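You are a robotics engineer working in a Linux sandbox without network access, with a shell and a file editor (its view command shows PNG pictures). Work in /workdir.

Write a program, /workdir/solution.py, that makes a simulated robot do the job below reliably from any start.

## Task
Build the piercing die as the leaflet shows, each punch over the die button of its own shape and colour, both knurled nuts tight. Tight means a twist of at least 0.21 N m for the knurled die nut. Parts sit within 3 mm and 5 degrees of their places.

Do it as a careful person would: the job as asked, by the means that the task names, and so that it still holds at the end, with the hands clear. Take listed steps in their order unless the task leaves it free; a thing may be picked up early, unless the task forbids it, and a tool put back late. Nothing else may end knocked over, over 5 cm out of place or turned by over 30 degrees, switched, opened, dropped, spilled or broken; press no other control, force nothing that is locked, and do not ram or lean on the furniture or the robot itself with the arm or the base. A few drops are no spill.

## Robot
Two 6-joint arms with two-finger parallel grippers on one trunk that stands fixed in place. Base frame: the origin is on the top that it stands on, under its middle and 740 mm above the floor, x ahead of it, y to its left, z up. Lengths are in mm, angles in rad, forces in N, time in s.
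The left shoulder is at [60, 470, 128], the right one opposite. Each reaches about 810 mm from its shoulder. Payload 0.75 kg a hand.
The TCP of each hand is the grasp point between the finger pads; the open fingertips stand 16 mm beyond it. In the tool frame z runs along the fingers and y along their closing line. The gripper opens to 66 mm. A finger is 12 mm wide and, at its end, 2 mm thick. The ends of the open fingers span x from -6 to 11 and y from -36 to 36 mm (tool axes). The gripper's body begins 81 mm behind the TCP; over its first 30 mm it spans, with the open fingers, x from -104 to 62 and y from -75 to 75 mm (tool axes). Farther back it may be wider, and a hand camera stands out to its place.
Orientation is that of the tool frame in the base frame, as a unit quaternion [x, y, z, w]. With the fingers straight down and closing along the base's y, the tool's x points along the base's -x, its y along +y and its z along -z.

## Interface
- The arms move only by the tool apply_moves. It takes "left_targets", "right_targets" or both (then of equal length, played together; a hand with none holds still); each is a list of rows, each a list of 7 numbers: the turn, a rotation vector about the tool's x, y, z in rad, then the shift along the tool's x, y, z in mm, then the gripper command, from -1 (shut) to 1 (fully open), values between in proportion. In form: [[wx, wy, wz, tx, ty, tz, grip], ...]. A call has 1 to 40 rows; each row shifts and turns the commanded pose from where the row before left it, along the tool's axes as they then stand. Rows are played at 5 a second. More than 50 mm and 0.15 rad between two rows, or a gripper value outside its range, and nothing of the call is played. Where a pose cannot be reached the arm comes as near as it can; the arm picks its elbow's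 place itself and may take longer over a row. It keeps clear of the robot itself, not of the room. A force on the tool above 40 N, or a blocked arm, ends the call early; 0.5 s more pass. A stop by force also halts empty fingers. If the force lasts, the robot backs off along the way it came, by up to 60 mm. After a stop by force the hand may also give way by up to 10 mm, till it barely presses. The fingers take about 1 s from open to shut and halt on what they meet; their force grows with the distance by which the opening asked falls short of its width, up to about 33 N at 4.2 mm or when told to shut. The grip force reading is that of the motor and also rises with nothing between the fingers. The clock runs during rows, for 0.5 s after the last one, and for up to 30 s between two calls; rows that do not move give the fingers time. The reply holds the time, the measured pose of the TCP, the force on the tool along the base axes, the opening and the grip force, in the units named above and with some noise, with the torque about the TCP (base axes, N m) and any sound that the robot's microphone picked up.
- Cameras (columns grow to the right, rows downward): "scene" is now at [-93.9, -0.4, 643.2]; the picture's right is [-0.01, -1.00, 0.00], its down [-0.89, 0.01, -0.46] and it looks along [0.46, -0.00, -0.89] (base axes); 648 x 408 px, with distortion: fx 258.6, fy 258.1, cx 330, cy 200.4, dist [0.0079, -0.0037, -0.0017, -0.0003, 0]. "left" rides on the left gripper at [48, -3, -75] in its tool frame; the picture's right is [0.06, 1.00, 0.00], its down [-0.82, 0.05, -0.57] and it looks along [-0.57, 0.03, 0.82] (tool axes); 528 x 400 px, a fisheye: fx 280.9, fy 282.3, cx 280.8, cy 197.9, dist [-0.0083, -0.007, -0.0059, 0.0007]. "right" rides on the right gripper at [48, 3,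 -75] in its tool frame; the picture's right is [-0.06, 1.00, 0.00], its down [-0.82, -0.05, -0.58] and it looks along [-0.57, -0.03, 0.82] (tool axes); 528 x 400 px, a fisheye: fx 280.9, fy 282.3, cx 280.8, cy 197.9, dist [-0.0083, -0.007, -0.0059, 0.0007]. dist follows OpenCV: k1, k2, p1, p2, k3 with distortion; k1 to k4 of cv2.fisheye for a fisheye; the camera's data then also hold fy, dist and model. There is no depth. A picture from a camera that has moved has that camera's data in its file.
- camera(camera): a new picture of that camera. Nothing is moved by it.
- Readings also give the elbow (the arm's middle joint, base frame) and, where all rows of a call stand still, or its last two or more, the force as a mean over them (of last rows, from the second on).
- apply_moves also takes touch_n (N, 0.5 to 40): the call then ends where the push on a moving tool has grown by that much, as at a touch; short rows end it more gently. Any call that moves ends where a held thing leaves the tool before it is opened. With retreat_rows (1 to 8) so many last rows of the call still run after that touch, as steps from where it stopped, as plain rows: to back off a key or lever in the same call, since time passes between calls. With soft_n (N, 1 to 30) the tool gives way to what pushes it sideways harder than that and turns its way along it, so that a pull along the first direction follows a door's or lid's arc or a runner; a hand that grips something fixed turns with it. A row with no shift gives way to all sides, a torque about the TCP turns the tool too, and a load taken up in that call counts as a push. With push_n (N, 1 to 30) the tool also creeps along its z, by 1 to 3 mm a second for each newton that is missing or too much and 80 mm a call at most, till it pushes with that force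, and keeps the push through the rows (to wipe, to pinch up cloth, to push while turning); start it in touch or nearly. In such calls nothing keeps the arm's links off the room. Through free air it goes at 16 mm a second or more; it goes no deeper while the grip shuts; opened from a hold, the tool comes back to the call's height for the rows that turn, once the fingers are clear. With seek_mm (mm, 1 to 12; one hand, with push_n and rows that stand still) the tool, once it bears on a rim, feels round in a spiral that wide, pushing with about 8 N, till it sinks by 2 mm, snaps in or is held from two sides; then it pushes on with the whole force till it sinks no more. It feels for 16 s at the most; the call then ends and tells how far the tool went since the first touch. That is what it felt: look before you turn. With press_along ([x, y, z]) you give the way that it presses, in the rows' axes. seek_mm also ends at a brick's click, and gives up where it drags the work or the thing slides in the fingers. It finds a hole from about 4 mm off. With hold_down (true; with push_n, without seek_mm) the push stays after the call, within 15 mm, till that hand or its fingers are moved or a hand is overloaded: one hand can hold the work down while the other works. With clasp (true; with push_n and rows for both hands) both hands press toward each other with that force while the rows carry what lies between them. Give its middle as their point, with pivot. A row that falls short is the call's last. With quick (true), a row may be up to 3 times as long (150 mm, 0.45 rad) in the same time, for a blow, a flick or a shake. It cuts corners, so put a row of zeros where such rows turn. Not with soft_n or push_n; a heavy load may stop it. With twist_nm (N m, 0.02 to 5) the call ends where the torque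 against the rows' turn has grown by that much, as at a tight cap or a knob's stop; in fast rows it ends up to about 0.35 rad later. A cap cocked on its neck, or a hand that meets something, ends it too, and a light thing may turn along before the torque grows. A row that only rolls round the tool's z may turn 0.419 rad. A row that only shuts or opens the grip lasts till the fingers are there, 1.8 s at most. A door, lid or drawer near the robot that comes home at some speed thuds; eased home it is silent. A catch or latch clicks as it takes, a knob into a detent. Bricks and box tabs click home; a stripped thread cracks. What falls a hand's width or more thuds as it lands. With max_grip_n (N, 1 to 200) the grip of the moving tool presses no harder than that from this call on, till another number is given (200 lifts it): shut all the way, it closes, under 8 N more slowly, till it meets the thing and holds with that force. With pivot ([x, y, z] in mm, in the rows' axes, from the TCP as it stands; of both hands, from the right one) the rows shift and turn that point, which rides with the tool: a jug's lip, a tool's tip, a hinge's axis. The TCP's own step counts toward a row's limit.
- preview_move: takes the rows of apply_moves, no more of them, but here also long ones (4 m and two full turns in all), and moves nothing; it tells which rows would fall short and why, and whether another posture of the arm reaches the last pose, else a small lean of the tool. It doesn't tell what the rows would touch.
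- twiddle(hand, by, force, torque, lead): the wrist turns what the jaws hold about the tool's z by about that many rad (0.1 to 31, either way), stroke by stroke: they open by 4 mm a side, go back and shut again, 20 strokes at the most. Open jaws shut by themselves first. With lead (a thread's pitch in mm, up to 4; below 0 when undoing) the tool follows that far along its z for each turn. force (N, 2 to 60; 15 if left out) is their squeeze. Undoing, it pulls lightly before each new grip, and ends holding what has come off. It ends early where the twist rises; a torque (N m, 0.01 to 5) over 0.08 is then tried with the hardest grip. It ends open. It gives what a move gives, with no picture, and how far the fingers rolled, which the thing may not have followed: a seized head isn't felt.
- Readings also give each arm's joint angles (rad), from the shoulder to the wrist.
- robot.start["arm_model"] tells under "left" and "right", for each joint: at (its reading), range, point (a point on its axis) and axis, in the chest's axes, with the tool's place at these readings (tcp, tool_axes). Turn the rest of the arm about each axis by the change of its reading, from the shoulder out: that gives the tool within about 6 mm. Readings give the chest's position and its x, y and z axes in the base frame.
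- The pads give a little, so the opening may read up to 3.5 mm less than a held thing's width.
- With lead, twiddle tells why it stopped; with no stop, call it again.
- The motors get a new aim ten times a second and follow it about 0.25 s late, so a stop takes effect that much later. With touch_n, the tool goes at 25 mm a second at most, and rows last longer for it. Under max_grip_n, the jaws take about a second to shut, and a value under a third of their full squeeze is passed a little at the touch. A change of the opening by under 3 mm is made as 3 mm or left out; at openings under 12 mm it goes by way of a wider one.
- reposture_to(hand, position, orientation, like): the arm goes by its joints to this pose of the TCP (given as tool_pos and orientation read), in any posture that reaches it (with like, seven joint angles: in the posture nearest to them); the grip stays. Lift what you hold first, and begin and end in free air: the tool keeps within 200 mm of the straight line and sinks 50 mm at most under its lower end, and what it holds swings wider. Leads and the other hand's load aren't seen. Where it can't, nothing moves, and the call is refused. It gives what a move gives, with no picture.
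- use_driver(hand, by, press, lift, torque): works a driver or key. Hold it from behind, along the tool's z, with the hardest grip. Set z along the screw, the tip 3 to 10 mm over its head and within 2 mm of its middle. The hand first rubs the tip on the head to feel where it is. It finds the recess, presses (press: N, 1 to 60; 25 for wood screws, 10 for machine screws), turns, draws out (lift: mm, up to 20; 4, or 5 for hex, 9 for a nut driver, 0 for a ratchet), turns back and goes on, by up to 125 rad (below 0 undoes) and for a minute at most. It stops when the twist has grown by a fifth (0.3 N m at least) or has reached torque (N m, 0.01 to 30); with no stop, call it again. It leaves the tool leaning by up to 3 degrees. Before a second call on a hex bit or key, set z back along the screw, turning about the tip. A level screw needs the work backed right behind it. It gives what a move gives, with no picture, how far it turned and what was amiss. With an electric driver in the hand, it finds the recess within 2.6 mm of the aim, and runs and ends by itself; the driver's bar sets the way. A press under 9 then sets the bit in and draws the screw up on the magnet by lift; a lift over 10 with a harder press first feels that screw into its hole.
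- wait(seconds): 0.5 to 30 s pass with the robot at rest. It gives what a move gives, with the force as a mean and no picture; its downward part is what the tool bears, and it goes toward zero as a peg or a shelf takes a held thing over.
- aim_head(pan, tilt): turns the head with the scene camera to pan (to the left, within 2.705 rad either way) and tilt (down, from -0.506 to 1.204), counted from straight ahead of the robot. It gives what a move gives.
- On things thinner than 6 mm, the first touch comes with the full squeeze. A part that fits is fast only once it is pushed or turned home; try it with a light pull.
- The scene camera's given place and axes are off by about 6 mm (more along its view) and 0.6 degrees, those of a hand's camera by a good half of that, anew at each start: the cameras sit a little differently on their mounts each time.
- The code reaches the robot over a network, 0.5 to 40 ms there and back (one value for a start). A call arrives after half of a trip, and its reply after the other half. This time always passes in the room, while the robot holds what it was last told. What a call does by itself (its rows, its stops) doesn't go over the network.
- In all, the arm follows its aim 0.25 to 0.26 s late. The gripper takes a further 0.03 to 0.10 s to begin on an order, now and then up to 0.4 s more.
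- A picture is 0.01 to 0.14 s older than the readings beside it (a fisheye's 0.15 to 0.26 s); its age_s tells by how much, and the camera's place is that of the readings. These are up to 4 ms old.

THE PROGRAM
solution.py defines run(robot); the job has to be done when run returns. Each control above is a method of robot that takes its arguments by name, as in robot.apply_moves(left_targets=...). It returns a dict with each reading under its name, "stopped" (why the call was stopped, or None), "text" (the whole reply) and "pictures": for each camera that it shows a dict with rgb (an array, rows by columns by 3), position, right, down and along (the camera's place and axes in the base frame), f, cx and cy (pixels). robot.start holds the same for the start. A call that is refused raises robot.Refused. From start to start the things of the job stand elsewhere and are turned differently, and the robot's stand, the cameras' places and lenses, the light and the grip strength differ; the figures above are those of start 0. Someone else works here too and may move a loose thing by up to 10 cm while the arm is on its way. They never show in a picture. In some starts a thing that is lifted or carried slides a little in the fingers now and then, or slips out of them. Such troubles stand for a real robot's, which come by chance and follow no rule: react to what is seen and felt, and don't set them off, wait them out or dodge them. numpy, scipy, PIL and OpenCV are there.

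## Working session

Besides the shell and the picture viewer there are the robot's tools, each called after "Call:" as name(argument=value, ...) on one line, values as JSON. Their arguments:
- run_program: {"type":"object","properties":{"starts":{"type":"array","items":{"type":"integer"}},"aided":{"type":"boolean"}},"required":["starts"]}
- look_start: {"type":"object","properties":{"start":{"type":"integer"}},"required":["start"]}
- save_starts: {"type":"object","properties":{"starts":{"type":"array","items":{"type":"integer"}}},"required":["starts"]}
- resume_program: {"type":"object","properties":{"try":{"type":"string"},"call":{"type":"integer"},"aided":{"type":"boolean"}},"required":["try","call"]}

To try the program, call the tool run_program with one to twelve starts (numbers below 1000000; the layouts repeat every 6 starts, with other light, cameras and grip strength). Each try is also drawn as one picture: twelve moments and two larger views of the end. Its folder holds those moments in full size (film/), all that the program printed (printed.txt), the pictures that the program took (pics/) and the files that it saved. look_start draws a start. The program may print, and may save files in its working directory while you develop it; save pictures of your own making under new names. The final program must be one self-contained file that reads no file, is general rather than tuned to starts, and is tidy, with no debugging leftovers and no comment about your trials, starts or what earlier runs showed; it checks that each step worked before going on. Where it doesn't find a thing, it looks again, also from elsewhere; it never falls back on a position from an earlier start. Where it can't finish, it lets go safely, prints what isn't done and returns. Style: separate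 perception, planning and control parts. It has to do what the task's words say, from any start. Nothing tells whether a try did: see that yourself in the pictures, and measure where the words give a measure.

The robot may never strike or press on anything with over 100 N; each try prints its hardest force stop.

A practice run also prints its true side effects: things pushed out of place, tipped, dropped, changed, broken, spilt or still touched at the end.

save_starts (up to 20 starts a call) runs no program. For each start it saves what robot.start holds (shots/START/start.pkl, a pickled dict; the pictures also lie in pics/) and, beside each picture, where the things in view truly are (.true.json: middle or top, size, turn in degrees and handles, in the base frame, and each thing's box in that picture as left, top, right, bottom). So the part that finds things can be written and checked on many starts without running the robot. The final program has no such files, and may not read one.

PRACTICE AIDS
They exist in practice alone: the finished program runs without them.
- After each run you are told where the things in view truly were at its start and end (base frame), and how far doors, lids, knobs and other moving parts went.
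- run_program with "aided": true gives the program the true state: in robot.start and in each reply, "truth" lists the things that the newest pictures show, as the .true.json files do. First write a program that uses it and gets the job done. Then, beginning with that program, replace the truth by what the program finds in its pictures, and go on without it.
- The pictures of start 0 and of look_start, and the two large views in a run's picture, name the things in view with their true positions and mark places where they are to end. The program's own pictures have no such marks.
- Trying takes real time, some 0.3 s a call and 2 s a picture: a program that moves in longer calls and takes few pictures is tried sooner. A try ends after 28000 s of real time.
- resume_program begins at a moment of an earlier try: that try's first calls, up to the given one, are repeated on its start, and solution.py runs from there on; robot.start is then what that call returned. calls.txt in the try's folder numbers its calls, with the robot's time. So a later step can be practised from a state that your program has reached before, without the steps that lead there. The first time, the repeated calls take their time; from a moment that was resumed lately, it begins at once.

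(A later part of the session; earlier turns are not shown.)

```bash
cd /workdir; wc -l src/*; ls dev; ls; cat src/00_head*; cat src/10_shapes*
```

```text
   128 src/00_head.py
   304 src/10_shapes.py
   222 src/20_perception.py
   180 src/25_survey.py
   216 src/30_arm.py
   178 src/35_world.py
   276 src/40_planning.py
   281 src/50_control.py
   282 src/55_skills.py
   126 src/60_job.py
  2193 total
__pycache__
b004.pkl
build.py
bundle.py
cal1.py
cal2.py
cal_005_start0.pkl
cal_005_start4.pkl
die.pkl
fit0.py
fits.py
geo0.py
hooks.py
kin0.py
land.py
last.py
lg.py
lib.py
meas1.py
meas2.py
meas3.py
mont.py
p_creep.py
plotD.py
probe.py
regD.py
stiff.py
stiff2.py
t_cal.py
t_col.py
t_parts.py
t_plan.py
t_pole.py
t_sur.py
v004.pkl
v_sur.py
x_creep.py
xp.py
dev
pics
runs
shots
solution.py
src
start0
"""Assemble the piercing die with two soft arms, guided by their cameras.

Lengths are in mm and angles in rad.  A pose is a 4 x 4 matrix, a twist is a
shift followed by a rotation vector.  The die's frame has x along the base
(round station at -x, cross station at +x), the stripper pins at -y and its
origin on the table.

Sections: geometry, part models, perception, arm model, planning, control, job.
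"""
from collections import namedtuple
from functools import cached_property, lru_cache
from itertools import permutations, product

import cv2
import numpy as np
from scipy.ndimage import gaussian_filter1d
from scipy.spatial import ConvexHull

DEG = np.pi / 180
UP = np.array([0.0, 0.0, 1.0])


class Setback(Exception):
    """A step did not work out; it may be tried again."""


# ================================================================= geometry

def frame(rotation=None, position=(0, 0, 0)):
    pose = np.eye(4)
    if rotation is not None:
        pose[:3, :3] = rotation
    pose[:3, 3] = position
    return pose


def rotation_of(vector):
    return cv2.Rodrigues(np.array(vector, float))[0]


def vector_of(rotation):
    skew = np.array([rotation[2, 1] - rotation[1, 2], rotation[0, 2] - rotation[2, 0],
                     rotation[1, 0] - rotation[0, 1]]) / 2
    sine, cosine = np.linalg.norm(skew), (np.trace(rotation) - 1) / 2
    if sine > 1e-4:
        return skew / sine * np.arctan2(sine, cosine)
    return skew if cosine > 0 else cv2.Rodrigues(np.array(rotation))[0].ravel()


def nearest_rotation(matrix):
    left, _, right = np.linalg.svd(matrix)
    return left @ right


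def quaternion_rotation(quaternion):
    axis, sine = np.array(quaternion[:3], float), np.linalg.norm(quaternion[:3])
    return rotation_of(axis * 2 * np.arctan2(sine, quaternion[3]) / max(sine, 1e-12))


def rotation_quaternion(rotation):
    vector = vector_of(rotation)
    angle = np.linalg.norm(vector)
    return [*(vector * np.sin(angle / 2) / max(angle, 1e-12)).tolist(), float(np.cos(angle / 2))]


def shift(x=0.0, y=0.0, z=0.0):
    return frame(position=(x, y, z))


def turn(x=0.0, y=0.0, z=0.0):
    return frame(rotation_of((x, y, z)))


def planar(x, y, yaw=0.0, z=0.0):
    return frame(rotation_of((0, 0, yaw)), (x, y, z))


def invert(pose):
    return frame(pose[:3, :3].T, -pose[:3, :3].T @ pose[:3, 3])


def carry(pose, points):
    return np.asarray(points, float) @ pose[:3, :3].T + pose[:3, 3]


def from_twist(twist):
    return frame(rotation_of(twist[3:]), twist[:3])


def to_twist(pose):
    return np.r_[pose[:3, 3], vector_of(pose[:3, :3])]


def about(pivot, twist):
    """The motion that applies a twist in the axes of a pivot frame."""
    return pivot @ from_twist(twist) @ invert(pivot)


def adjoint(pose):
    """Maps small twists from a frame's own axes to its parent's."""
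    rotation, (x, y, z) = pose[:3, :3], pose[:3, 3]
    matrix = np.zeros((6, 6))
    matrix[:3, :3] = matrix[3:, 3:] = rotation
    matrix[:3, 3:] = np.array([[0, -z, y], [z, 0, -x], [-y, x, 0]]) @ rotation
    return matrix


def heading(pose):
    """The turn about the vertical, read from the y axis so that a lean does not matter."""
    return np.arctan2(-pose[0, 1], pose[1, 1])


def tilt(pose):
    return np.arccos(np.clip(pose[2, 2], -1, 1))


def wrap(angle, period=2 * np.pi):
    return (angle + period / 2) % period - period / 2


def distance(first, second):
    return float(np.linalg.norm(first[:3, 3] - second[:3, 3]))


def spread(across, up, lean, yaw):
    """Covariance of a twist from its standard deviations."""
    return np.diag(np.array([across, across, up, lean, lean, yaw]) ** 2 + 1e-10)


# ============================================================== part models

BASE_TOP, BLOCK_TOP, PIN_TOP = 22.0, 35.0, 50.0
STATION_X = {'round': -34.0, 'diamond': 0.0, 'cross': 34.0}
PILLAR_X, STUD_X, PIN_X, PIN_Y = 85.0, 58.0, 58.0, -10.0
BEVEL = 0.6
TIP_X, TIP_Z = 3.4, 16.0


def rectangle(length, width, corner=0.0, x=0.0, y=0.0):
    a, b = length / 2, width / 2
    half = [(a, corner - b), (a, b - corner), (a - corner, b), (corner - a, b)] if corner \
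        else [(a, -b), (a, b)]
    return np.vstack([half, -np.array(half)]) + (x, y)


def polygon(diameter, sides, x=0.0, y=0.0, phase=0.0):
    angles = phase + np.arange(sides) * 2 * np.pi / sides
    return np.c_[np.cos(angles), np.sin(angles)] * diameter / 2 + (x, y)


def cross(span, arm, x=0.0):
    a, b = span / 2, arm / 2
    half = [(a, -b), (a, b), (b, b), (b, a), (-b, a), (-b, b)]
    return np.vstack([half, -np.array(half)]) + (x, 0)


Solid = namedtuple('Solid', 'normals offsets centre radius corners')
Edges = namedtuple('Edges', 'points tangents rises labels')


def convex(corners):
    """The convex solid that has these corners."""
    corners = np.asarray(corners, float)
    planes = np.unique(np.round(ConvexHull(corners).equations, 5) + 0.0, axis=0)
    centre = (corners.min(0) + corners.max(0)) / 2
    return Solid(planes[:, :3], -planes[:, 3], centre, np.linalg.norm(corners - centre, axis=1).max(), corners)


class Shape:
    """The visible edges of a thing, and the convex solids that it fills."""

    def __init__(self, spacing=1.5):
        self.spacing = spacing
        self.pieces, self.rods, self.solids = [], [], []

    def _add(self, points, tangents, rise, label):
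        count = len(points)
        self.pieces.append(Edges(points, tangents, np.full(count, float(rise)), np.full(count, label)))

    def line(self, start, end, rise=0.0, label='edge'):
        """A straight edge; rise is the height of a parallel edge that may be taken for it."""
        start, end = np.array(start, float), np.array(end, float)
        length = np.linalg.norm(end - start)
        count = max(1, int((length - 2) / self.spacing))
        along = (1 + (length - 2) * (np.arange(count) + 0.5) / count) / length
        self._add(start + along[:, None] * (end - start),
                  np.tile((end - start) / length, (count, 1)), rise, label)

    def outline(self, corners, z, rise=0.0, label='edge'):
        for start, end in zip(corners, np.roll(corners, -1, 0)):
            self.line((*start, z), (*end, z), rise, label)

    def rim(self, diameter, z, x=0.0, y=0.0, rise=0.0, label='edge'):
        count = max(12, int(np.pi * diameter / self.spacing))
        ring = polygon(2, count)
        self._add(np.c_[ring * diameter / 2 + (x, y), np.full(count, z)],
                  np.c_[-ring[:, 1], ring[:, 0], np.zeros(count)], rise, label)

    def fill(self, corners, low, high):
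        self.hull([(*corner, z) for corner in corners for z in (low, high)])

    def hull(self, corners):
        self.solids.append(convex(corners))

    def block(self, corners, low, high, uprights=True, label='edge'):
        self.outline(corners, high, label=label)
        self.outline(corners, low, high - low, label)
        self.fill(corners, low, high)
        for corner in corners if uprights else ():
            self.line((*corner, low), (*corner, high), label=label)

    def plate(self, length, width, corner, height):
        """A slab with cut corners and a bevel round its top."""
        top = rectangle(length - 2 * BEVEL, width - 2 * BEVEL, corner)
        self.outline(top, height)
        self.outline(rectangle(length, width, corner), 1.5, height)
        self.fill(top, 0, height)

    def rod(self, diameter, low, high, x=0.0, y=0.0, top=None, foot=None, label='edge'):
        """A cylinder; top and foot are the diameters of its end faces, 0 if they don't show."""
        top, foot = (diameter if end is None else end for end in (top, foot))
        if top:
            self.rim(top, high, x, y, label=label)
        if foot:
            self.rim(foot, low, x, y, high - low, label)
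        self.rods.append((x, y, diameter / 2, low, high, label))
        self.fill(polygon(diameter, 16, x, y), low, high)

    def station(self, kind, z, x=0.0, play=0.0):
        """The opening that a punch goes through."""
        if kind == 'round':
            self.rim(14.8 + play, z, x, label=kind)
        elif kind == 'diamond':
            self.outline(polygon(18.6 + 1.4 * play, 4, x), z, label=kind)
        else:
            self.outline(cross(16.7 + play, 8.2 + play, x), z, label=kind)

    @cached_property
    def fixed_edges(self):
        return Edges(*(np.concatenate(column) for column in zip(*self.pieces)))

    def edges(self, eye):
        """All edges, with the outlines of the cylinders as they look from eye."""
        pieces = [self.fixed_edges]
        for x, y, radius, low, high, label in self.rods:
            away = max(np.hypot(eye[0] - x, eye[1] - y), 1.001 * radius)
            bearing = np.arctan2(eye[1] - y, eye[0] - x)
            heights = np.arange(low + 1.5, high - 1, self.spacing)
            count = len(heights)
            for angle in bearing + np.arccos(radius / away) * np.array([-1, 1]):
                foot = (x + radius * np.cos(angle), y + radius * np.sin(angle))
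                pieces.append(Edges(np.c_[np.tile(foot, (count, 1)), heights], np.tile(UP, (count, 1)),
                                    np.zeros(count), np.full(count, label)))
        return Edges(*(np.concatenate(column) for column in zip(*pieces)))

    @cached_property
    def corners(self):
        return np.vstack([solid.corners for solid in self.solids])

    @cached_property
    def bounds(self):
        return self.corners.min(0), self.corners.max(0)

    @property
    def middle(self):
        return np.mean(self.bounds, 0)

    @property
    def height(self):
        return self.bounds[1][2]


def base_shape():
    shape = Shape(2.0)
    shape.plate(216.6, 96.2, 7.7, BASE_TOP)
    for x in STATION_X.values():
        shape.outline(rectangle(25.9, 25.9, x=x), BASE_TOP, label='pocket')
    for side in (-1, 1):
        shape.rim(17, BASE_TOP, side * PILLAR_X, label='bore')
        shape.block(rectangle(13.3, 41.5, x=side * 58.2), BASE_TOP, BLOCK_TOP)
        shape.rim(5.7, PIN_TOP - 0.4, side * PIN_X, PIN_Y, label='pin')
        shape.fill(polygon(7, 8, side * PIN_X, PIN_Y), BLOCK_TOP, PIN_TOP - 0.4)
        for y in (-35.1, 35.1):
            shape.block(polygon(12.6, 6, side * 94.2, y, np.pi / 2), BASE_TOP, BASE_TOP + 2, False, 'bolt')
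    return shape


def rack_shape():
    shape = Shape(2.0)
    shape.plate(202, 39.4, 3.0, 33)
    for side in (-1, 1):
        shape.block(rectangle(16, 38, x=side * 109), 0, 4, False)
    return shape


def pillar_shape():
    shape = Shape()
    shape.rod(15.9, 1, 101, top=13.8)
    return shape


def button_shape(kind):
    shape = Shape(1.2)
    shape.block(rectangle(23.6, 23.6), 0, 20)
    shape.station(kind, 20, play=-0.6)
    return shape


def stripper_shape():
    shape = Shape()
    shape.plate(132.3, 42, 3.7, 10)
    for kind, x in STATION_X.items():
        shape.station(kind, 10, x)
    for side in (-1, 1):
        shape.rim(8.7, 10, side * PIN_X, PIN_Y, label='pin')
    return shape


def spring_shape():
    shape = Shape(1.2)
    shape.rod(26, 1, 43.3)
    shape.rim(17, 43.3, label='bore')
    return shape


def punch_plate_shape():
    shape = Shape()
    shape.plate(202.3, 40, 5.6, 12)
    for kind, x in STATION_X.items():
        shape.station(kind, 12, x)
    for side in (-1, 1):
        shape.rim(17, 12, side * PILLAR_X, label='bore')
        shape.rod(7.6, 12, 46, side * STUD_X, top=6, foot=0, label='stud')
    return shape


def punch_shape(kind):
    shape = Shape(1.0)
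    shape.rod(21.7, 40, 50)
    if kind == 'round':
        shape.rod(13.6, 0, 40, top=0, label='shank')
    else:
        shape.block(polygon(17.4, 4) if kind == 'diamond' else rectangle(15.8, 7.2), 0, 40, label='shank')
    if kind == 'cross':
        shape.block(rectangle(7.2, 15.8), 0, 40, label='shank')
    return shape


def shoe_shape():
    shape = Shape()
    shape.plate(202.3, 40, 5.6, 12)
    for side in (-1, 1):
        shape.rim(17, 12, side * PILLAR_X, label='bore')
        shape.rim(9.6, 12, side * STUD_X, label='bore')
    shape.rod(17, 12, 33, label='shank')
    return shape


def nut_shape():
    shape = Shape(1.2)
    shape.rod(27.4, 7.5, 19)
    shape.rim(8.6, 19, label='bore')
    shape.fill(polygon(18, 12), 0, 7.5)
    return shape


def robot_shape(shoulders):
    """The head's pole and the feet of the arms."""
    shape = Shape()
    shape.fill(polygon(104, 16), 0, 40)
    shape.fill(rectangle(72, 72), 0, 80)
    shape.hull([(x, y, 0) for x in (-26, 26) for y in (-24, 24)]
               + [(x, y, 400) for x in (-120, -45) for y in (-20, 20)])
    for x, y, _ in shoulders:
        shape.fill(rectangle(204, 204, 58, x, y), 0, 22)
        shape.fill(polygon(160, 16, x, y), 0, 170)
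        shape.fill(rectangle(150, 110, x=x - 125, y=y), 0, 90)
    return shape


@lru_cache(maxsize=128)
def finger_shape(gap):
    """Both fingers in the tool's frame; the solids are a little oversize."""
    shape = Shape()
    for side in (-1, 1):
        def at(x, y, z):
            return (x + TIP_X, side * (y + gap / 2), z)
        shape.line(at(2, 0, 16), at(-5, 0, 16.4))
        shape.line(at(-5, 0, 16.4), at(-25.5, 5.6, -40))
        shape.line(at(4.9, 1.7, 16), at(12, 17.5, -20))
        shape.hull([at(x, y, 17) for x in (-6, 6) for y in (-0.5, 2.7)]
                   + [at(x, y, -22) for x in (-20, 13.5) for y in (3.2, 19.5)]
                   + [at(x, y, -38) for x in (-26, 17) for y in (4.8, 23)])
        shape.hull([at(x, y, -38) for x in (-26, 20) for y in (4.8, 24)]
                   + [at(x, y, z) for x in (-31, 30) for y in (5.5, 27) for z in (-46, -62)])
    return shape



# turns: how many equal positions a kind has about its upright axis, 0 for any.
# closings: in how many directions the jaws can close on it, 0 for any.
# width: how wide it is where the fingers take it.  tips: how high above its foot they may end, the best first.
Kind = namedtuple('Kind', 'name shape tint turns closings width tips mass')

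BASE = Kind('die base', base_shape(), 'light', 1, 0, 0, (), 0)
RACK = Kind('rack', rack_shape(), 'cream', 2, 0, 0, (), 0)
PILLAR = Kind('pillar', pillar_shape(), 'metal', 0, 0, 16, (52, 68, 84), 0.15)
STRIPPER = Kind('stripper', stripper_shape(), 'bronze', 1, 2, 42, (2,), 0.2)
SPRING = Kind('spring', spring_shape(), 'red', 0, 0, 27, (27,), 0.05)
PLATE = Kind('punch plate', punch_plate_shape(), 'light', 1, 2, 40, (2.2,), 0.3)
SHOE = Kind('top shoe', shoe_shape(), 'blue', 2, 2, 40, (2.2,), 0.3)
NUT = Kind('nut', nut_shape(), 'dark', 0, 0, 27.5, (7.5,), 0.04)
STATION_TINTS = {'round': 'yellow', 'diamond': 'dark', 'cross': 'blue'}
BUTTONS = {name: Kind(name + ' button', button_shape(name), tint, 4, 4, 24, (8.5,), 0.05)
           for name, tint in STATION_TINTS.items()}
PUNCHES = {name: Kind(name + ' punch', punch_shape(name), tint, 0 if name == 'round' else 4, 0, 22, (42,), 0.05)
           for name, tint in STATION_TINTS.items()}
RACK_SOCKETS = [shift(x, 0, 5) for x in (-81, -41, 0, 41, 81)]

# place: where a part ends, in the die's frame.  entry: how far above that it first engages.
Seat = namedtuple('Seat', 'kind place entry')
SIDES = (-1, 1)
STEPS = [
    [Seat(PILLAR, shift(side * PILLAR_X, 0, 4), 18) for side in SIDES],
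    [Seat(BUTTONS[name], shift(x, 0, 12), 10) for name, x in STATION_X.items()],
    [Seat(STRIPPER, shift(0, 0, BLOCK_TOP), 15)],
    [Seat(SPRING, shift(side * PILLAR_X, 0, BASE_TOP), 83) for side in SIDES],
    [Seat(PLATE, shift(0, 0, 67), 38)],
    [Seat(PUNCHES[name], shift(x, 0, 39), 40) for name, x in STATION_X.items()],
    [Seat(SHOE, shift(0, 0, 89), 24)],
    [Seat(NUT, shift(side * STUD_X, 0, 101), 12) for side in SIDES],
]
```

```bash
cd /workdir; cat src/20_perception*; cat src/25_survey*
```

```text
# =============================================================== perception

Body = namedtuple('Body', 'shape pose')
Fit = namedtuple('Fit', 'pose quality count information scores')
Seen = namedtuple('Seen', 'points pixels normals labels')
ORIENTATIONS = 8


def blocked(bodies, eye, points):
    """Which points lie behind or inside one of the bodies, seen from eye."""
    hidden = np.zeros(len(points), bool)
    for shape, pose in bodies:
        back = invert(pose)
        start = carry(back, eye)
        rays = carry(back, points) - start
        lengths = (rays ** 2).sum(1)
        for solid in shape.solids:
            towards = solid.centre - start
            reach = np.clip(rays @ towards / lengths, 0, 1)
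            near = np.flatnonzero(((rays * reach[:, None] - towards) ** 2).sum(1) < solid.radius ** 2)
            if len(near):
                speed = rays[near] @ solid.normals.T
                speed[np.abs(speed) < 1e-9] = 1e-9
                meets = (solid.offsets - 0.2 - solid.normals @ start) / speed
                enter = np.where(speed < 0, meets, 0).max(1)
                leave = np.where(speed > 0, meets, 1).min(1)
                hidden[near] |= np.maximum(enter, 0) < np.minimum(leave, 1)
    return hidden


class View:
    """One picture, the place that it was taken from, and what of the robot stands in the way."""

    def __init__(self, picture, pose=None, screens=()):
        self.picture = picture
        self.image = picture['rgb'].astype(np.float32)
        self.pose = self.stated_pose(picture) if pose is None else pose
        self.screens = list(screens)
        self._ridges = {}

    @staticmethod
    def stated_pose(picture):
        axes = np.array([picture['right'], picture['down'], picture['along']]).T
        return frame(nearest_rotation(axes), picture['position'])

    def project(self, points):
        x, y, z = np.moveaxis(carry(invert(self.pose), points), -1, 0)
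        picture = self.picture
        k = picture.get('dist', np.zeros(5))
        if picture.get('model') == 'fisheye':
            radius = np.hypot(x, y) + 1e-9
            angle = np.minimum(np.arctan2(radius, z), 1.5)
            a2 = angle * angle
            scale = angle * (1 + a2 * (k[0] + a2 * (k[1] + a2 * (k[2] + a2 * k[3])))) / radius
            u, v = x * scale, y * scale
        else:
            x, y = (np.clip(side / np.maximum(z, 1e-3), -2.5, 2.5) for side in (x, y))
            r2 = x * x + y * y
            scale = 1 + r2 * (k[0] + r2 * (k[1] + r2 * k[4]))
            u = x * scale + 2 * k[2] * x * y + k[3] * (r2 + 2 * x * x)
            v = y * scale + k[2] * (r2 + 2 * y * y) + 2 * k[3] * x * y
        return np.stack([picture['f'] * u + picture['cx'],
                         picture.get('fy', picture['f']) * v + picture['cy']], -1)

    def covers(self, pixels, margin=4):
        rows, columns = self.image.shape[:2]
        inside = ((pixels > margin) & (pixels < (columns - 1 - margin, rows - 1 - margin))).all(-1)
        if self.picture.get('model') == 'fisheye':
            off_centre = pixels - (self.picture['cx'], self.picture['cy'])
            inside &= np.linalg.norm(off_centre, axis=-1) < 0.98 * self.picture['f'] - margin
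        return inside

    def shows(self, points, others=()):
        return self.covers(self.project(points)) & ~blocked([*self.screens, *others], self.pose[:3, 3], points)

    def colours(self, pixels):
        grid = np.atleast_2d(pixels[..., 0]).astype(np.float32), np.atleast_2d(pixels[..., 1]).astype(np.float32)
        values = cv2.remap(self.image, *grid, cv2.INTER_CUBIC, borderMode=cv2.BORDER_REPLICATE)
        return values.reshape(*pixels.shape[:-1], 3)

    def edges_of(self, shape, pose, others=()):
        """The edges of a shape that this view would show if it stood at pose."""
        edges = shape.edges(carry(invert(pose), self.pose[:3, 3]))
        points = carry(pose, edges.points)
        pixels = self.project(points)
        along = self.project(carry(pose, edges.points + 0.1 * edges.tangents)) - pixels
        length = np.linalg.norm(along, axis=1)
        normals = np.c_[-along[:, 1], along[:, 0]] / (length[:, None] + 1e-9)
        apart = ((self.project(points + np.outer(edges.rises, pose[:3, 2])) - pixels) * normals).sum(1)
        keep = np.flatnonzero(self.covers(pixels) & (length > 0.015) & ((edges.rises == 0) | (np.abs(apart) > 3)))
        keep = keep[~blocked([Body(shape, pose), *self.screens, *others], self.pose[:3, 3], points[keep])]
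        return Seen(points[keep], pixels[keep], normals[keep], edges.labels[keep])

    def nearest_edges(self, pixels, normals, reach):
        """Offset and strength of the likeliest brightness step along each normal."""
        steps = np.arange(-reach - 2, reach + 2.01, 0.5)
        line = pixels[:, None] + steps[None, :, None] * normals[:, None]
        sideways = (normals[:, ::-1] * (1, -1))[:, None]
        profile = sum(self.colours(line + side * sideways) for side in (-1, 0, 1)) / 3
        slope = np.linalg.norm(gaussian_filter1d(profile, 1.0, axis=1, order=1), axis=2) * 2
        peaks = np.zeros(slope.shape, bool)
        peaks[:, 1:-1] = (slope[:, 1:-1] > slope[:, :-2]) & (slope[:, 1:-1] >= slope[:, 2:])
        peaks &= (slope > 4) & (np.abs(steps) <= reach)
        merit = np.where(peaks, np.sqrt(slope) * np.exp(-0.5 * (steps / (0.7 * reach)) ** 2), 0)
        rows, best = np.arange(len(pixels)), np.clip(merit.argmax(1), 1, len(steps) - 2)
        before, peak, after = (slope[rows, best + k] for k in (-1, 0, 1))
        bend = np.minimum(before - 2 * peak + after, -1e-6)
        found = merit.max(1) > 0
        return np.where(found, steps[best] + 0.25 * (before - after) / bend, 0), np.where(found, peak, 0)

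    def ridges(self, slack):
        """Per direction, how clearly an edge runs within slack pixels of each pixel."""
        if slack not in self._ridges:
            smooth = cv2.GaussianBlur(self.image, (0, 0), 0.9)
            gx, gy = cv2.Sobel(smooth, -1, 1, 0) / 8, cv2.Sobel(smooth, -1, 0, 1) / 8
            xx, yy, xy = (gx * gx).sum(2), (gy * gy).sum(2), (gx * gy).sum(2)
            size = np.sqrt(xx + yy) + 1e-6
            clarity = size ** 2 / (size ** 2 + 36)
            disc = cv2.getStructuringElement(cv2.MORPH_ELLIPSE, (2 * slack + 1, 2 * slack + 1))
            maps = []
            for angle in np.arange(ORIENTATIONS) * np.pi / ORIENTATIONS:
                c, s = float(np.cos(angle)), float(np.sin(angle))
                share = (xx * c * c + 2 * xy * c * s + yy * s * s) / size ** 2
                maps.append(cv2.GaussianBlur(cv2.dilate(clarity * share ** 4, disc), (0, 0), 0.5 + 0.4 * slack))
            maps = np.array(maps)
            self._ridges[slack] = maps - 0.5 * maps.mean(0)
        return self._ridges[slack]


def pixel_motion(view, seen, pivot):
    """How far each seen edge moves along its normal per unit of twist about pivot."""
    steps = np.r_[[0.01] * 3, [1e-4] * 3]
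    return np.array([((view.project(carry(about(pivot, twist), seen.points)) - seen.pixels) * seen.normals).sum(1)
                     for twist in np.diag(steps)]).T / steps


def align(view, shape, start, expected, pivot, covariance, others=(), reaches=(4, 3, 2, 2, 1.5)):
    """Pull a shape from start onto the picture's edges, held by a Gaussian belief round expected."""
    stiffness = np.linalg.inv(covariance)
    pose = start
    for reach in reaches:
        seen = view.edges_of(shape, pose, others)
        if len(seen.points) < 8:
            return Fit(pose, 0.0, 0, np.zeros((6, 6)), {})
        offsets, strengths = view.nearest_edges(seen.pixels, seen.normals, reach)
        motion = pixel_motion(view, seen, pivot)
        strayed = to_twist(invert(pivot) @ pose @ invert(expected) @ pivot)
        step = np.zeros(6)
        for round_ in range(6):
            misses = offsets - motion @ step
            scale = reach * (0.5 if round_ < 2 else 0.28)
            weights = strengths / (strengths + 15) / (1 + (misses / scale) ** 2)
            information = (motion.T * weights) @ motion
            step = np.linalg.solve(information + stiffness, (motion.T * weights) @ offsets - stiffness @ strayed)
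        pose = about(pivot, step) @ pose
    scores = strengths ** 2 / (strengths ** 2 + 50) * np.exp(-0.5 * ((offsets - motion @ step) / 0.8) ** 2)
    by_label = {str(label): scores[seen.labels == label] for label in np.unique(seen.labels)}
    return Fit(pose, float(scores.mean()), len(scores), information, by_label)


def sweep(view, shape, expected, pivot, covariance, others=(), keep=3):
    """Try the shape all over the believed range; returns the best few poses and the grid's slack."""
    seen = view.edges_of(shape, expected, others)
    if len(seen.points) < 8:
        return [expected], 1
    seen = Seen(*(column[::max(1, len(seen.points) // 110)] for column in seen))
    motion = pixel_motion(view, seen, pivot)
    root = np.linalg.cholesky(covariance)
    power, modes = np.linalg.eigh(root.T @ motion.T @ motion @ root / len(motion))
    sizes, modes = np.sqrt(np.maximum(power[-3:], 0)), (root @ modes)[:, -3:]
    pitch = 1.3
    while np.prod(2 * np.round(3 * sizes / pitch) + 1) > 5000:
        pitch *= 1.2
    counts = np.round(3 * sizes / pitch).astype(int)
    grid = np.stack(np.meshgrid(*(np.arange(-n, n + 1) for n in counts), indexing='ij'), -1).reshape(-1, 3)
    deviations = grid * pitch / np.maximum(sizes, 1e-6)
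    twists = deviations @ modes.T
    local = carry(invert(pivot), seen.points)[None]
    swing = np.cross(twists[:, None, 3:], local)
    moved = local + twists[:, None, :3] + swing + 0.5 * np.cross(twists[:, None, 3:], swing)
    pixels = view.project(carry(pivot, moved))
    slack = int(round(0.7 * pitch))
    maps = view.ridges(slack)
    bins = np.round(np.arctan2(seen.normals[:, 1], seen.normals[:, 0]) / np.pi * ORIENTATIONS).astype(int)
    at = np.clip(np.round(pixels).astype(int), 0, (maps.shape[2] - 1, maps.shape[1] - 1))
    scores = (maps[bins % ORIENTATIONS, at[..., 1], at[..., 0]] * view.covers(pixels)).mean(1)
    scores -= 0.003 * (deviations ** 2).sum(1)
    poses, floor = [], 0.7 * scores.max()
    while len(poses) < keep and (not poses or scores.max() > floor):
        best = scores.argmax()
        poses.append(about(pivot, twists[best]) @ expected)
        scores[np.abs(grid - grid[best]).max(1) <= 2] = -9
    return poses, slack


def locate(view, shape, expected, covariance, others=(), pivot=None):
    """Find a shape near an expected pose.  The covariance is taken in pivot's axes, else the shape's own."""
    pivot = expected if pivot is None else pivot
    starts, slack = sweep(view, shape, expected, pivot, covariance, others)
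    reaches = (*np.arange(2 + 2 * slack, 4, -2), 4, 3, 2, 2, 1.5)
    fits = [align(view, shape, start, expected, pivot, covariance, others, reaches) for start in starts]
    return max(fits, key=lambda fit: fit.quality)


def label_score(fit, *labels):
    scores = [fit.scores[label] for label in labels if label in fit.scores]
    return float(np.concatenate(scores).mean()) if scores else 0.0


def find_mount(pictures, stated):
    """The camera's pose in the fingers' frame, from pictures (with their gaps) of the fingers."""
    mount, covariance = stated, spread(4, 5, 0, 0)
    for picture, gap in pictures * 2:
        whole, outlines = finger_shape(round(gap, 1)), Shape()
        outlines.pieces = whole.pieces
        fit = locate(View(picture, mount), outlines, np.eye(4), covariance)
        if fit.quality > 0.4:
            posterior = np.linalg.inv(np.linalg.inv(covariance) + fit.information)
            mount, covariance = invert(fit.pose) @ mount, posterior + spread(0.1, 0.1, 0, 0)
    return mount


# A tint is a stretch in (log red/green, log blue/green), both counted from the table's colour.
TINTS = {'table': ((0.02, 0.01), (-0.3, -0.1)), 'grey': ((0.11, 0.11), (0.2, 0.16)),
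         'cream': ((0.16, 0.03), (0.25, -0.05)), 'red': ((0.6, 0.03), (1.5, 0.0)),
         'bronze': ((0.45, -0.19), (0.8, -0.42)), 'yellow': ((0.14, -0.16), (0.36, -0.6)),
         'blue': ((-0.04, 0.19), (-0.22, 0.65))}
CELL = 2.5
GRID = np.stack(np.meshgrid(np.arange(-220, 520, CELL), np.arange(-620, 620, CELL), [0.0], indexing='ij'), -1)[:, :, 0]
WORKTOP = (GRID[..., 0] > -110) & (GRID[..., 0] < 440) & (np.abs(GRID[..., 1]) < 470)


def cells(points):
    """Row and column of GRID under each point."""
    return (np.asarray(points)[..., :2] - GRID[0, 0, :2]) / CELL


def paint(canvas, corners, value):
    """Fill the convex outline round some (column, row) points."""
    outline = cv2.convexHull(np.round(np.clip(corners, -2000, 2000) * 16).astype(np.int32))
    cv2.fillConvexPoly(canvas, outline, float(value), shift=4)


def disc(radius):
    return cv2.getStructuringElement(cv2.MORPH_ELLIPSE, (2 * int(radius) + 1,) * 2)


def silhouette(view, bodies):
    mask = np.zeros(view.image.shape[:2], np.float32)
    eye = invert(view.pose)
    for shape, pose in bodies:
        for solid in shape.solids:
            corners = carry(pose, solid.corners)
            corners = corners[carry(eye, corners)[:, 2] > 5]
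            if len(corners) > 2:
                paint(mask, view.project(corners), 1)
    return mask


def tint_shares(view):
    """For each tint, how much each pixel looks like it."""
    levels = np.log(cv2.GaussianBlur(view.image, (0, 0), 0.7) + 10)
    features = np.dstack([levels[..., 0] - levels[..., 1], levels[..., 2] - levels[..., 1], levels.mean(2)])
    greenish = (features[..., 0] + features[..., 1] < -0.06) & (features[..., 2] > 4.0)
    table = GRID[WORKTOP][::23]
    at = np.round(view.project(table[view.shows(table)])).astype(int)
    at = at[greenish[at[:, 1], at[:, 0]]]
    features -= np.median(features[at[:, 1], at[:, 0]], 0) if len(at) > 20 else (-0.15, -0.11, 4.9)
    gaps = []
    for pale, deep in np.array(list(TINTS.values()), np.float32):
        offset, run = features[..., :2] - pale, deep - pale
        gaps.append(((offset - np.clip(offset @ run / (run @ run), 0, 1)[..., None] * run) ** 2).sum(2))
    odds = np.exp((np.min(gaps, 0) - gaps) / (2 * 0.045 ** 2))
    shares = dict(zip(TINTS, odds / odds.sum(0)))

    # Sheen bleaches the table: grow it into whatever differs only gradually from it.
    bare = np.float32(shares['table'] ** 4)
    for _ in range(6):
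        around = cv2.GaussianBlur(features * bare[..., None], (0, 0), 7) / (cv2.GaussianBlur(bare, (0, 0), 7)[..., None] + 1e-6)
        alike = np.exp(-0.5 * (((features - around) / np.float32((0.045, 0.045, 0.13))) ** 2).sum(2) ** 2)
        bare = np.float32(np.maximum(shares['table'] ** 4, alike))
    glare = np.clip((view.image.min(2) - 225) / 20, 0, 1)
    thing = np.maximum((1 - shares['table']) * (1 - alike), glare)
    brighter = np.clip((features - around)[..., 2] / 0.3 + 0.4, 0, 1)
    shares['metal'] = np.maximum(shares['grey'] + shares['cream'], glare)
    shares['light'] = shares['metal'] * np.clip(brighter + 0.4, 0, 1)
    shares['dark'] = shares['grey'] * (1 - 0.7 * brighter) * (1 - glare)
    shares['blue'] = shares['blue'] + 0.2 * shares['grey']
    shares['yellow'] = np.maximum(shares['yellow'] + 0.3 * shares['cream'], 0.5 * glare)
    shares['cream'] = np.maximum(shares['cream'] + 0.3 * shares['grey'], 0.5 * glare)
    return {'thing': thing, **{tint: share * thing for tint, share in shares.items()}}


def tint_share(view, shares, kind, pose, others=()):
    """How much of what shows of a thing has its tint."""
    mask = silhouette(view, [Body(kind.shape, pose)]) * (1 - silhouette(view, [*view.screens, *others]))
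    return float((shares[kind.tint] * mask).sum() / max(mask.sum(), 1))


Find = namedtuple('Find', 'kind pose merit')


class Survey:
    """Finds the things on the table in one picture: blots of their tint first, then their edges."""

    def __init__(self, view, known=()):
        self.view = view
        self.shares = tint_shares(view)
        self.known = list(known)
        self.open = np.ones(view.image.shape[:2], np.float32)
        self._pixels = {}
        self.explain([*known, *view.screens])

    def explain(self, bodies):
        self.open *= 1 - cv2.dilate(silhouette(self.view, bodies), disc(1))

    def _flat(self, tint, z):
        if z not in self._pixels:
            self._pixels[z] = self.view.project(GRID + z * UP).astype(np.float32)
        pixels = self._pixels[z]
        return cv2.remap(self.shares[tint] * self.open, pixels, None, cv2.INTER_LINEAR)

    def blots(self, kind, rest, count):
        """The likeliest poses of a kind that lies as in rest, by tint and footprint."""
        corners = carry(rest, kind.shape.solids[0].corners)
        heights = [round(z) for z in np.linspace(0.15, 0.9, 3) * corners[:, 2].max()]
        inside = np.mean([self._flat(kind.tint, z) + 0.3 * self._flat('thing', z) for z in heights], 0) / 1.3 * WORKTOP
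        outside = np.min([self._flat('thing', z) for z in heights], 0)
        reach = int(np.hypot(corners[:, 0], corners[:, 1]).max() / CELL) + 5
        period = np.pi / 2 if kind.turns == 4 and tilt(rest) < 0.1 else np.pi
        yaws = [0.0] if kind.turns == 0 and tilt(rest) < 0.1 else np.arange(0, period, min(0.27, 4 / reach))
        best, best_yaw = np.full(GRID.shape[:2], -1.0), np.zeros(GRID.shape[:2])
        for yaw in yaws:
            stamp = np.zeros((2 * reach + 1,) * 2, np.float32)
            paint(stamp, carry(planar(0, 0, yaw), corners)[:, 1::-1] / CELL + reach, 1)
            border = cv2.dilate(stamp, disc(4)) - cv2.dilate(stamp, disc(1))
            score = cv2.filter2D(inside, -1, stamp / stamp.sum()) - 0.8 * cv2.filter2D(outside, -1, border / border.sum())
            best_yaw[score > best] = yaw
            best = np.maximum(best, score)
        finds = []
        while len(finds) < count and best.max() > 0.15:
            cell = np.unravel_index(best.argmax(), best.shape)
            finds.append(Find(kind, planar(*GRID[cell][:2], best_yaw[cell]) @ rest, float(best[cell])))
            cv2.circle(best, (int(cell[1]), int(cell[0])), max(10, reach // 2), -1, -1)
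        return finds

    def candidates(self, kind, rests=(np.eye(4),), count=3):
        """Blots that have been fitted to the edges, the best first."""
        finds = []
        for rest in rests:
            for blot in self.blots(kind, rest, count):
                level = frame(position=carry(blot.pose, kind.shape.middle))
                size = np.ptp(kind.shape.corners, axis=0).max()
                for half_turn in (0, np.pi) if kind.turns == 1 or tilt(rest) > 0.1 else (0,):
                    start = about(level, (0, 0, 0, 0, 0, half_turn)) @ blot.pose
                    fit = locate(self.view, kind.shape, start, spread(2.5, 0, 0, min(0.15, 5 / size)), self.known, level)
                    finds.append(Find(kind, fit.pose, blot.merit * fit.quality))
        return sorted(finds, key=lambda find: -find.merit)

    def share_out(self, kinds):
        """One find for each of these kinds that shows, the surest first, no two on one spot."""
        pool = {kind.name: self.candidates(kind, count=5 if kind.width < 30 and kind.width else 2) for kind in kinds}
        finds, wanted = [], [kind.name for kind in kinds]
        for find in sorted((find for finds in pool.values() for find in finds), key=lambda find: -find.merit):
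            free = all(distance(find.pose, other.pose) > 18 for other in finds)
            if find.kind.name in wanted and free and find.merit > 0.08:
                finds.append(find)
                wanted.remove(find.kind.name)
        self.explain([Body(find.kind.shape, find.pose) for find in finds])
        return finds

    def table_top(self, places):
        """The cells of GRID, among and round these places, that show table or things already explained."""
        among = np.zeros(GRID.shape[:2], np.uint8)
        paint(among, cells([np.zeros(3), *(pose[:3, 3] for pose in places)])[:, ::-1], 1)
        return (cv2.dilate(among, disc(70 / CELL)) > 0) & (cv2.blur(self._flat('thing', 0), (7, 7)) < 0.4)

    def confirms(self, kind, pose, others):
        """Whether a thing of that kind shows at about that pose."""
        fit = locate(self.view, kind.shape, pose, spread(2, 0, 0, 0.02 * bool(kind.turns)), others)
        share = tint_share(self.view, self.shares, kind, fit.pose, others)
        trace('confirms', kind.name, round(fit.quality, 2), round(share, 2))  #dev
        return fit.quality > 0.4 and share > 0.2

    def rack_contents(self, rack, kinds):
        """Which of these kinds stands in which of the rack's sockets."""
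        table = []
        for kind in kinds:
            row = []
            for socket in RACK_SOCKETS:
                fit = locate(self.view, kind.shape, rack @ socket, spread(2.5, 0, 0, 0), [Body(RACK.shape, rack)])
                top = carry(fit.pose, np.c_[polygon(12, 8), np.full(8, kind.shape.height)])
                at = self.view.project(top).astype(np.float32)[None]
                share = cv2.remap(self.shares[kind.tint], at, None, cv2.INTER_LINEAR).mean()
                row.append(Find(kind, fit.pose, fit.quality * (0.3 + share)))
            table.append(row)
        order = max(permutations(range(len(RACK_SOCKETS)), len(kinds)),
                    key=lambda order: sum(row[k].merit for row, k in zip(table, order)))
        finds = [row[k] for row, k in zip(table, order)]
        self.explain([Body(find.kind.shape, find.pose) for find in finds])
        return finds
```

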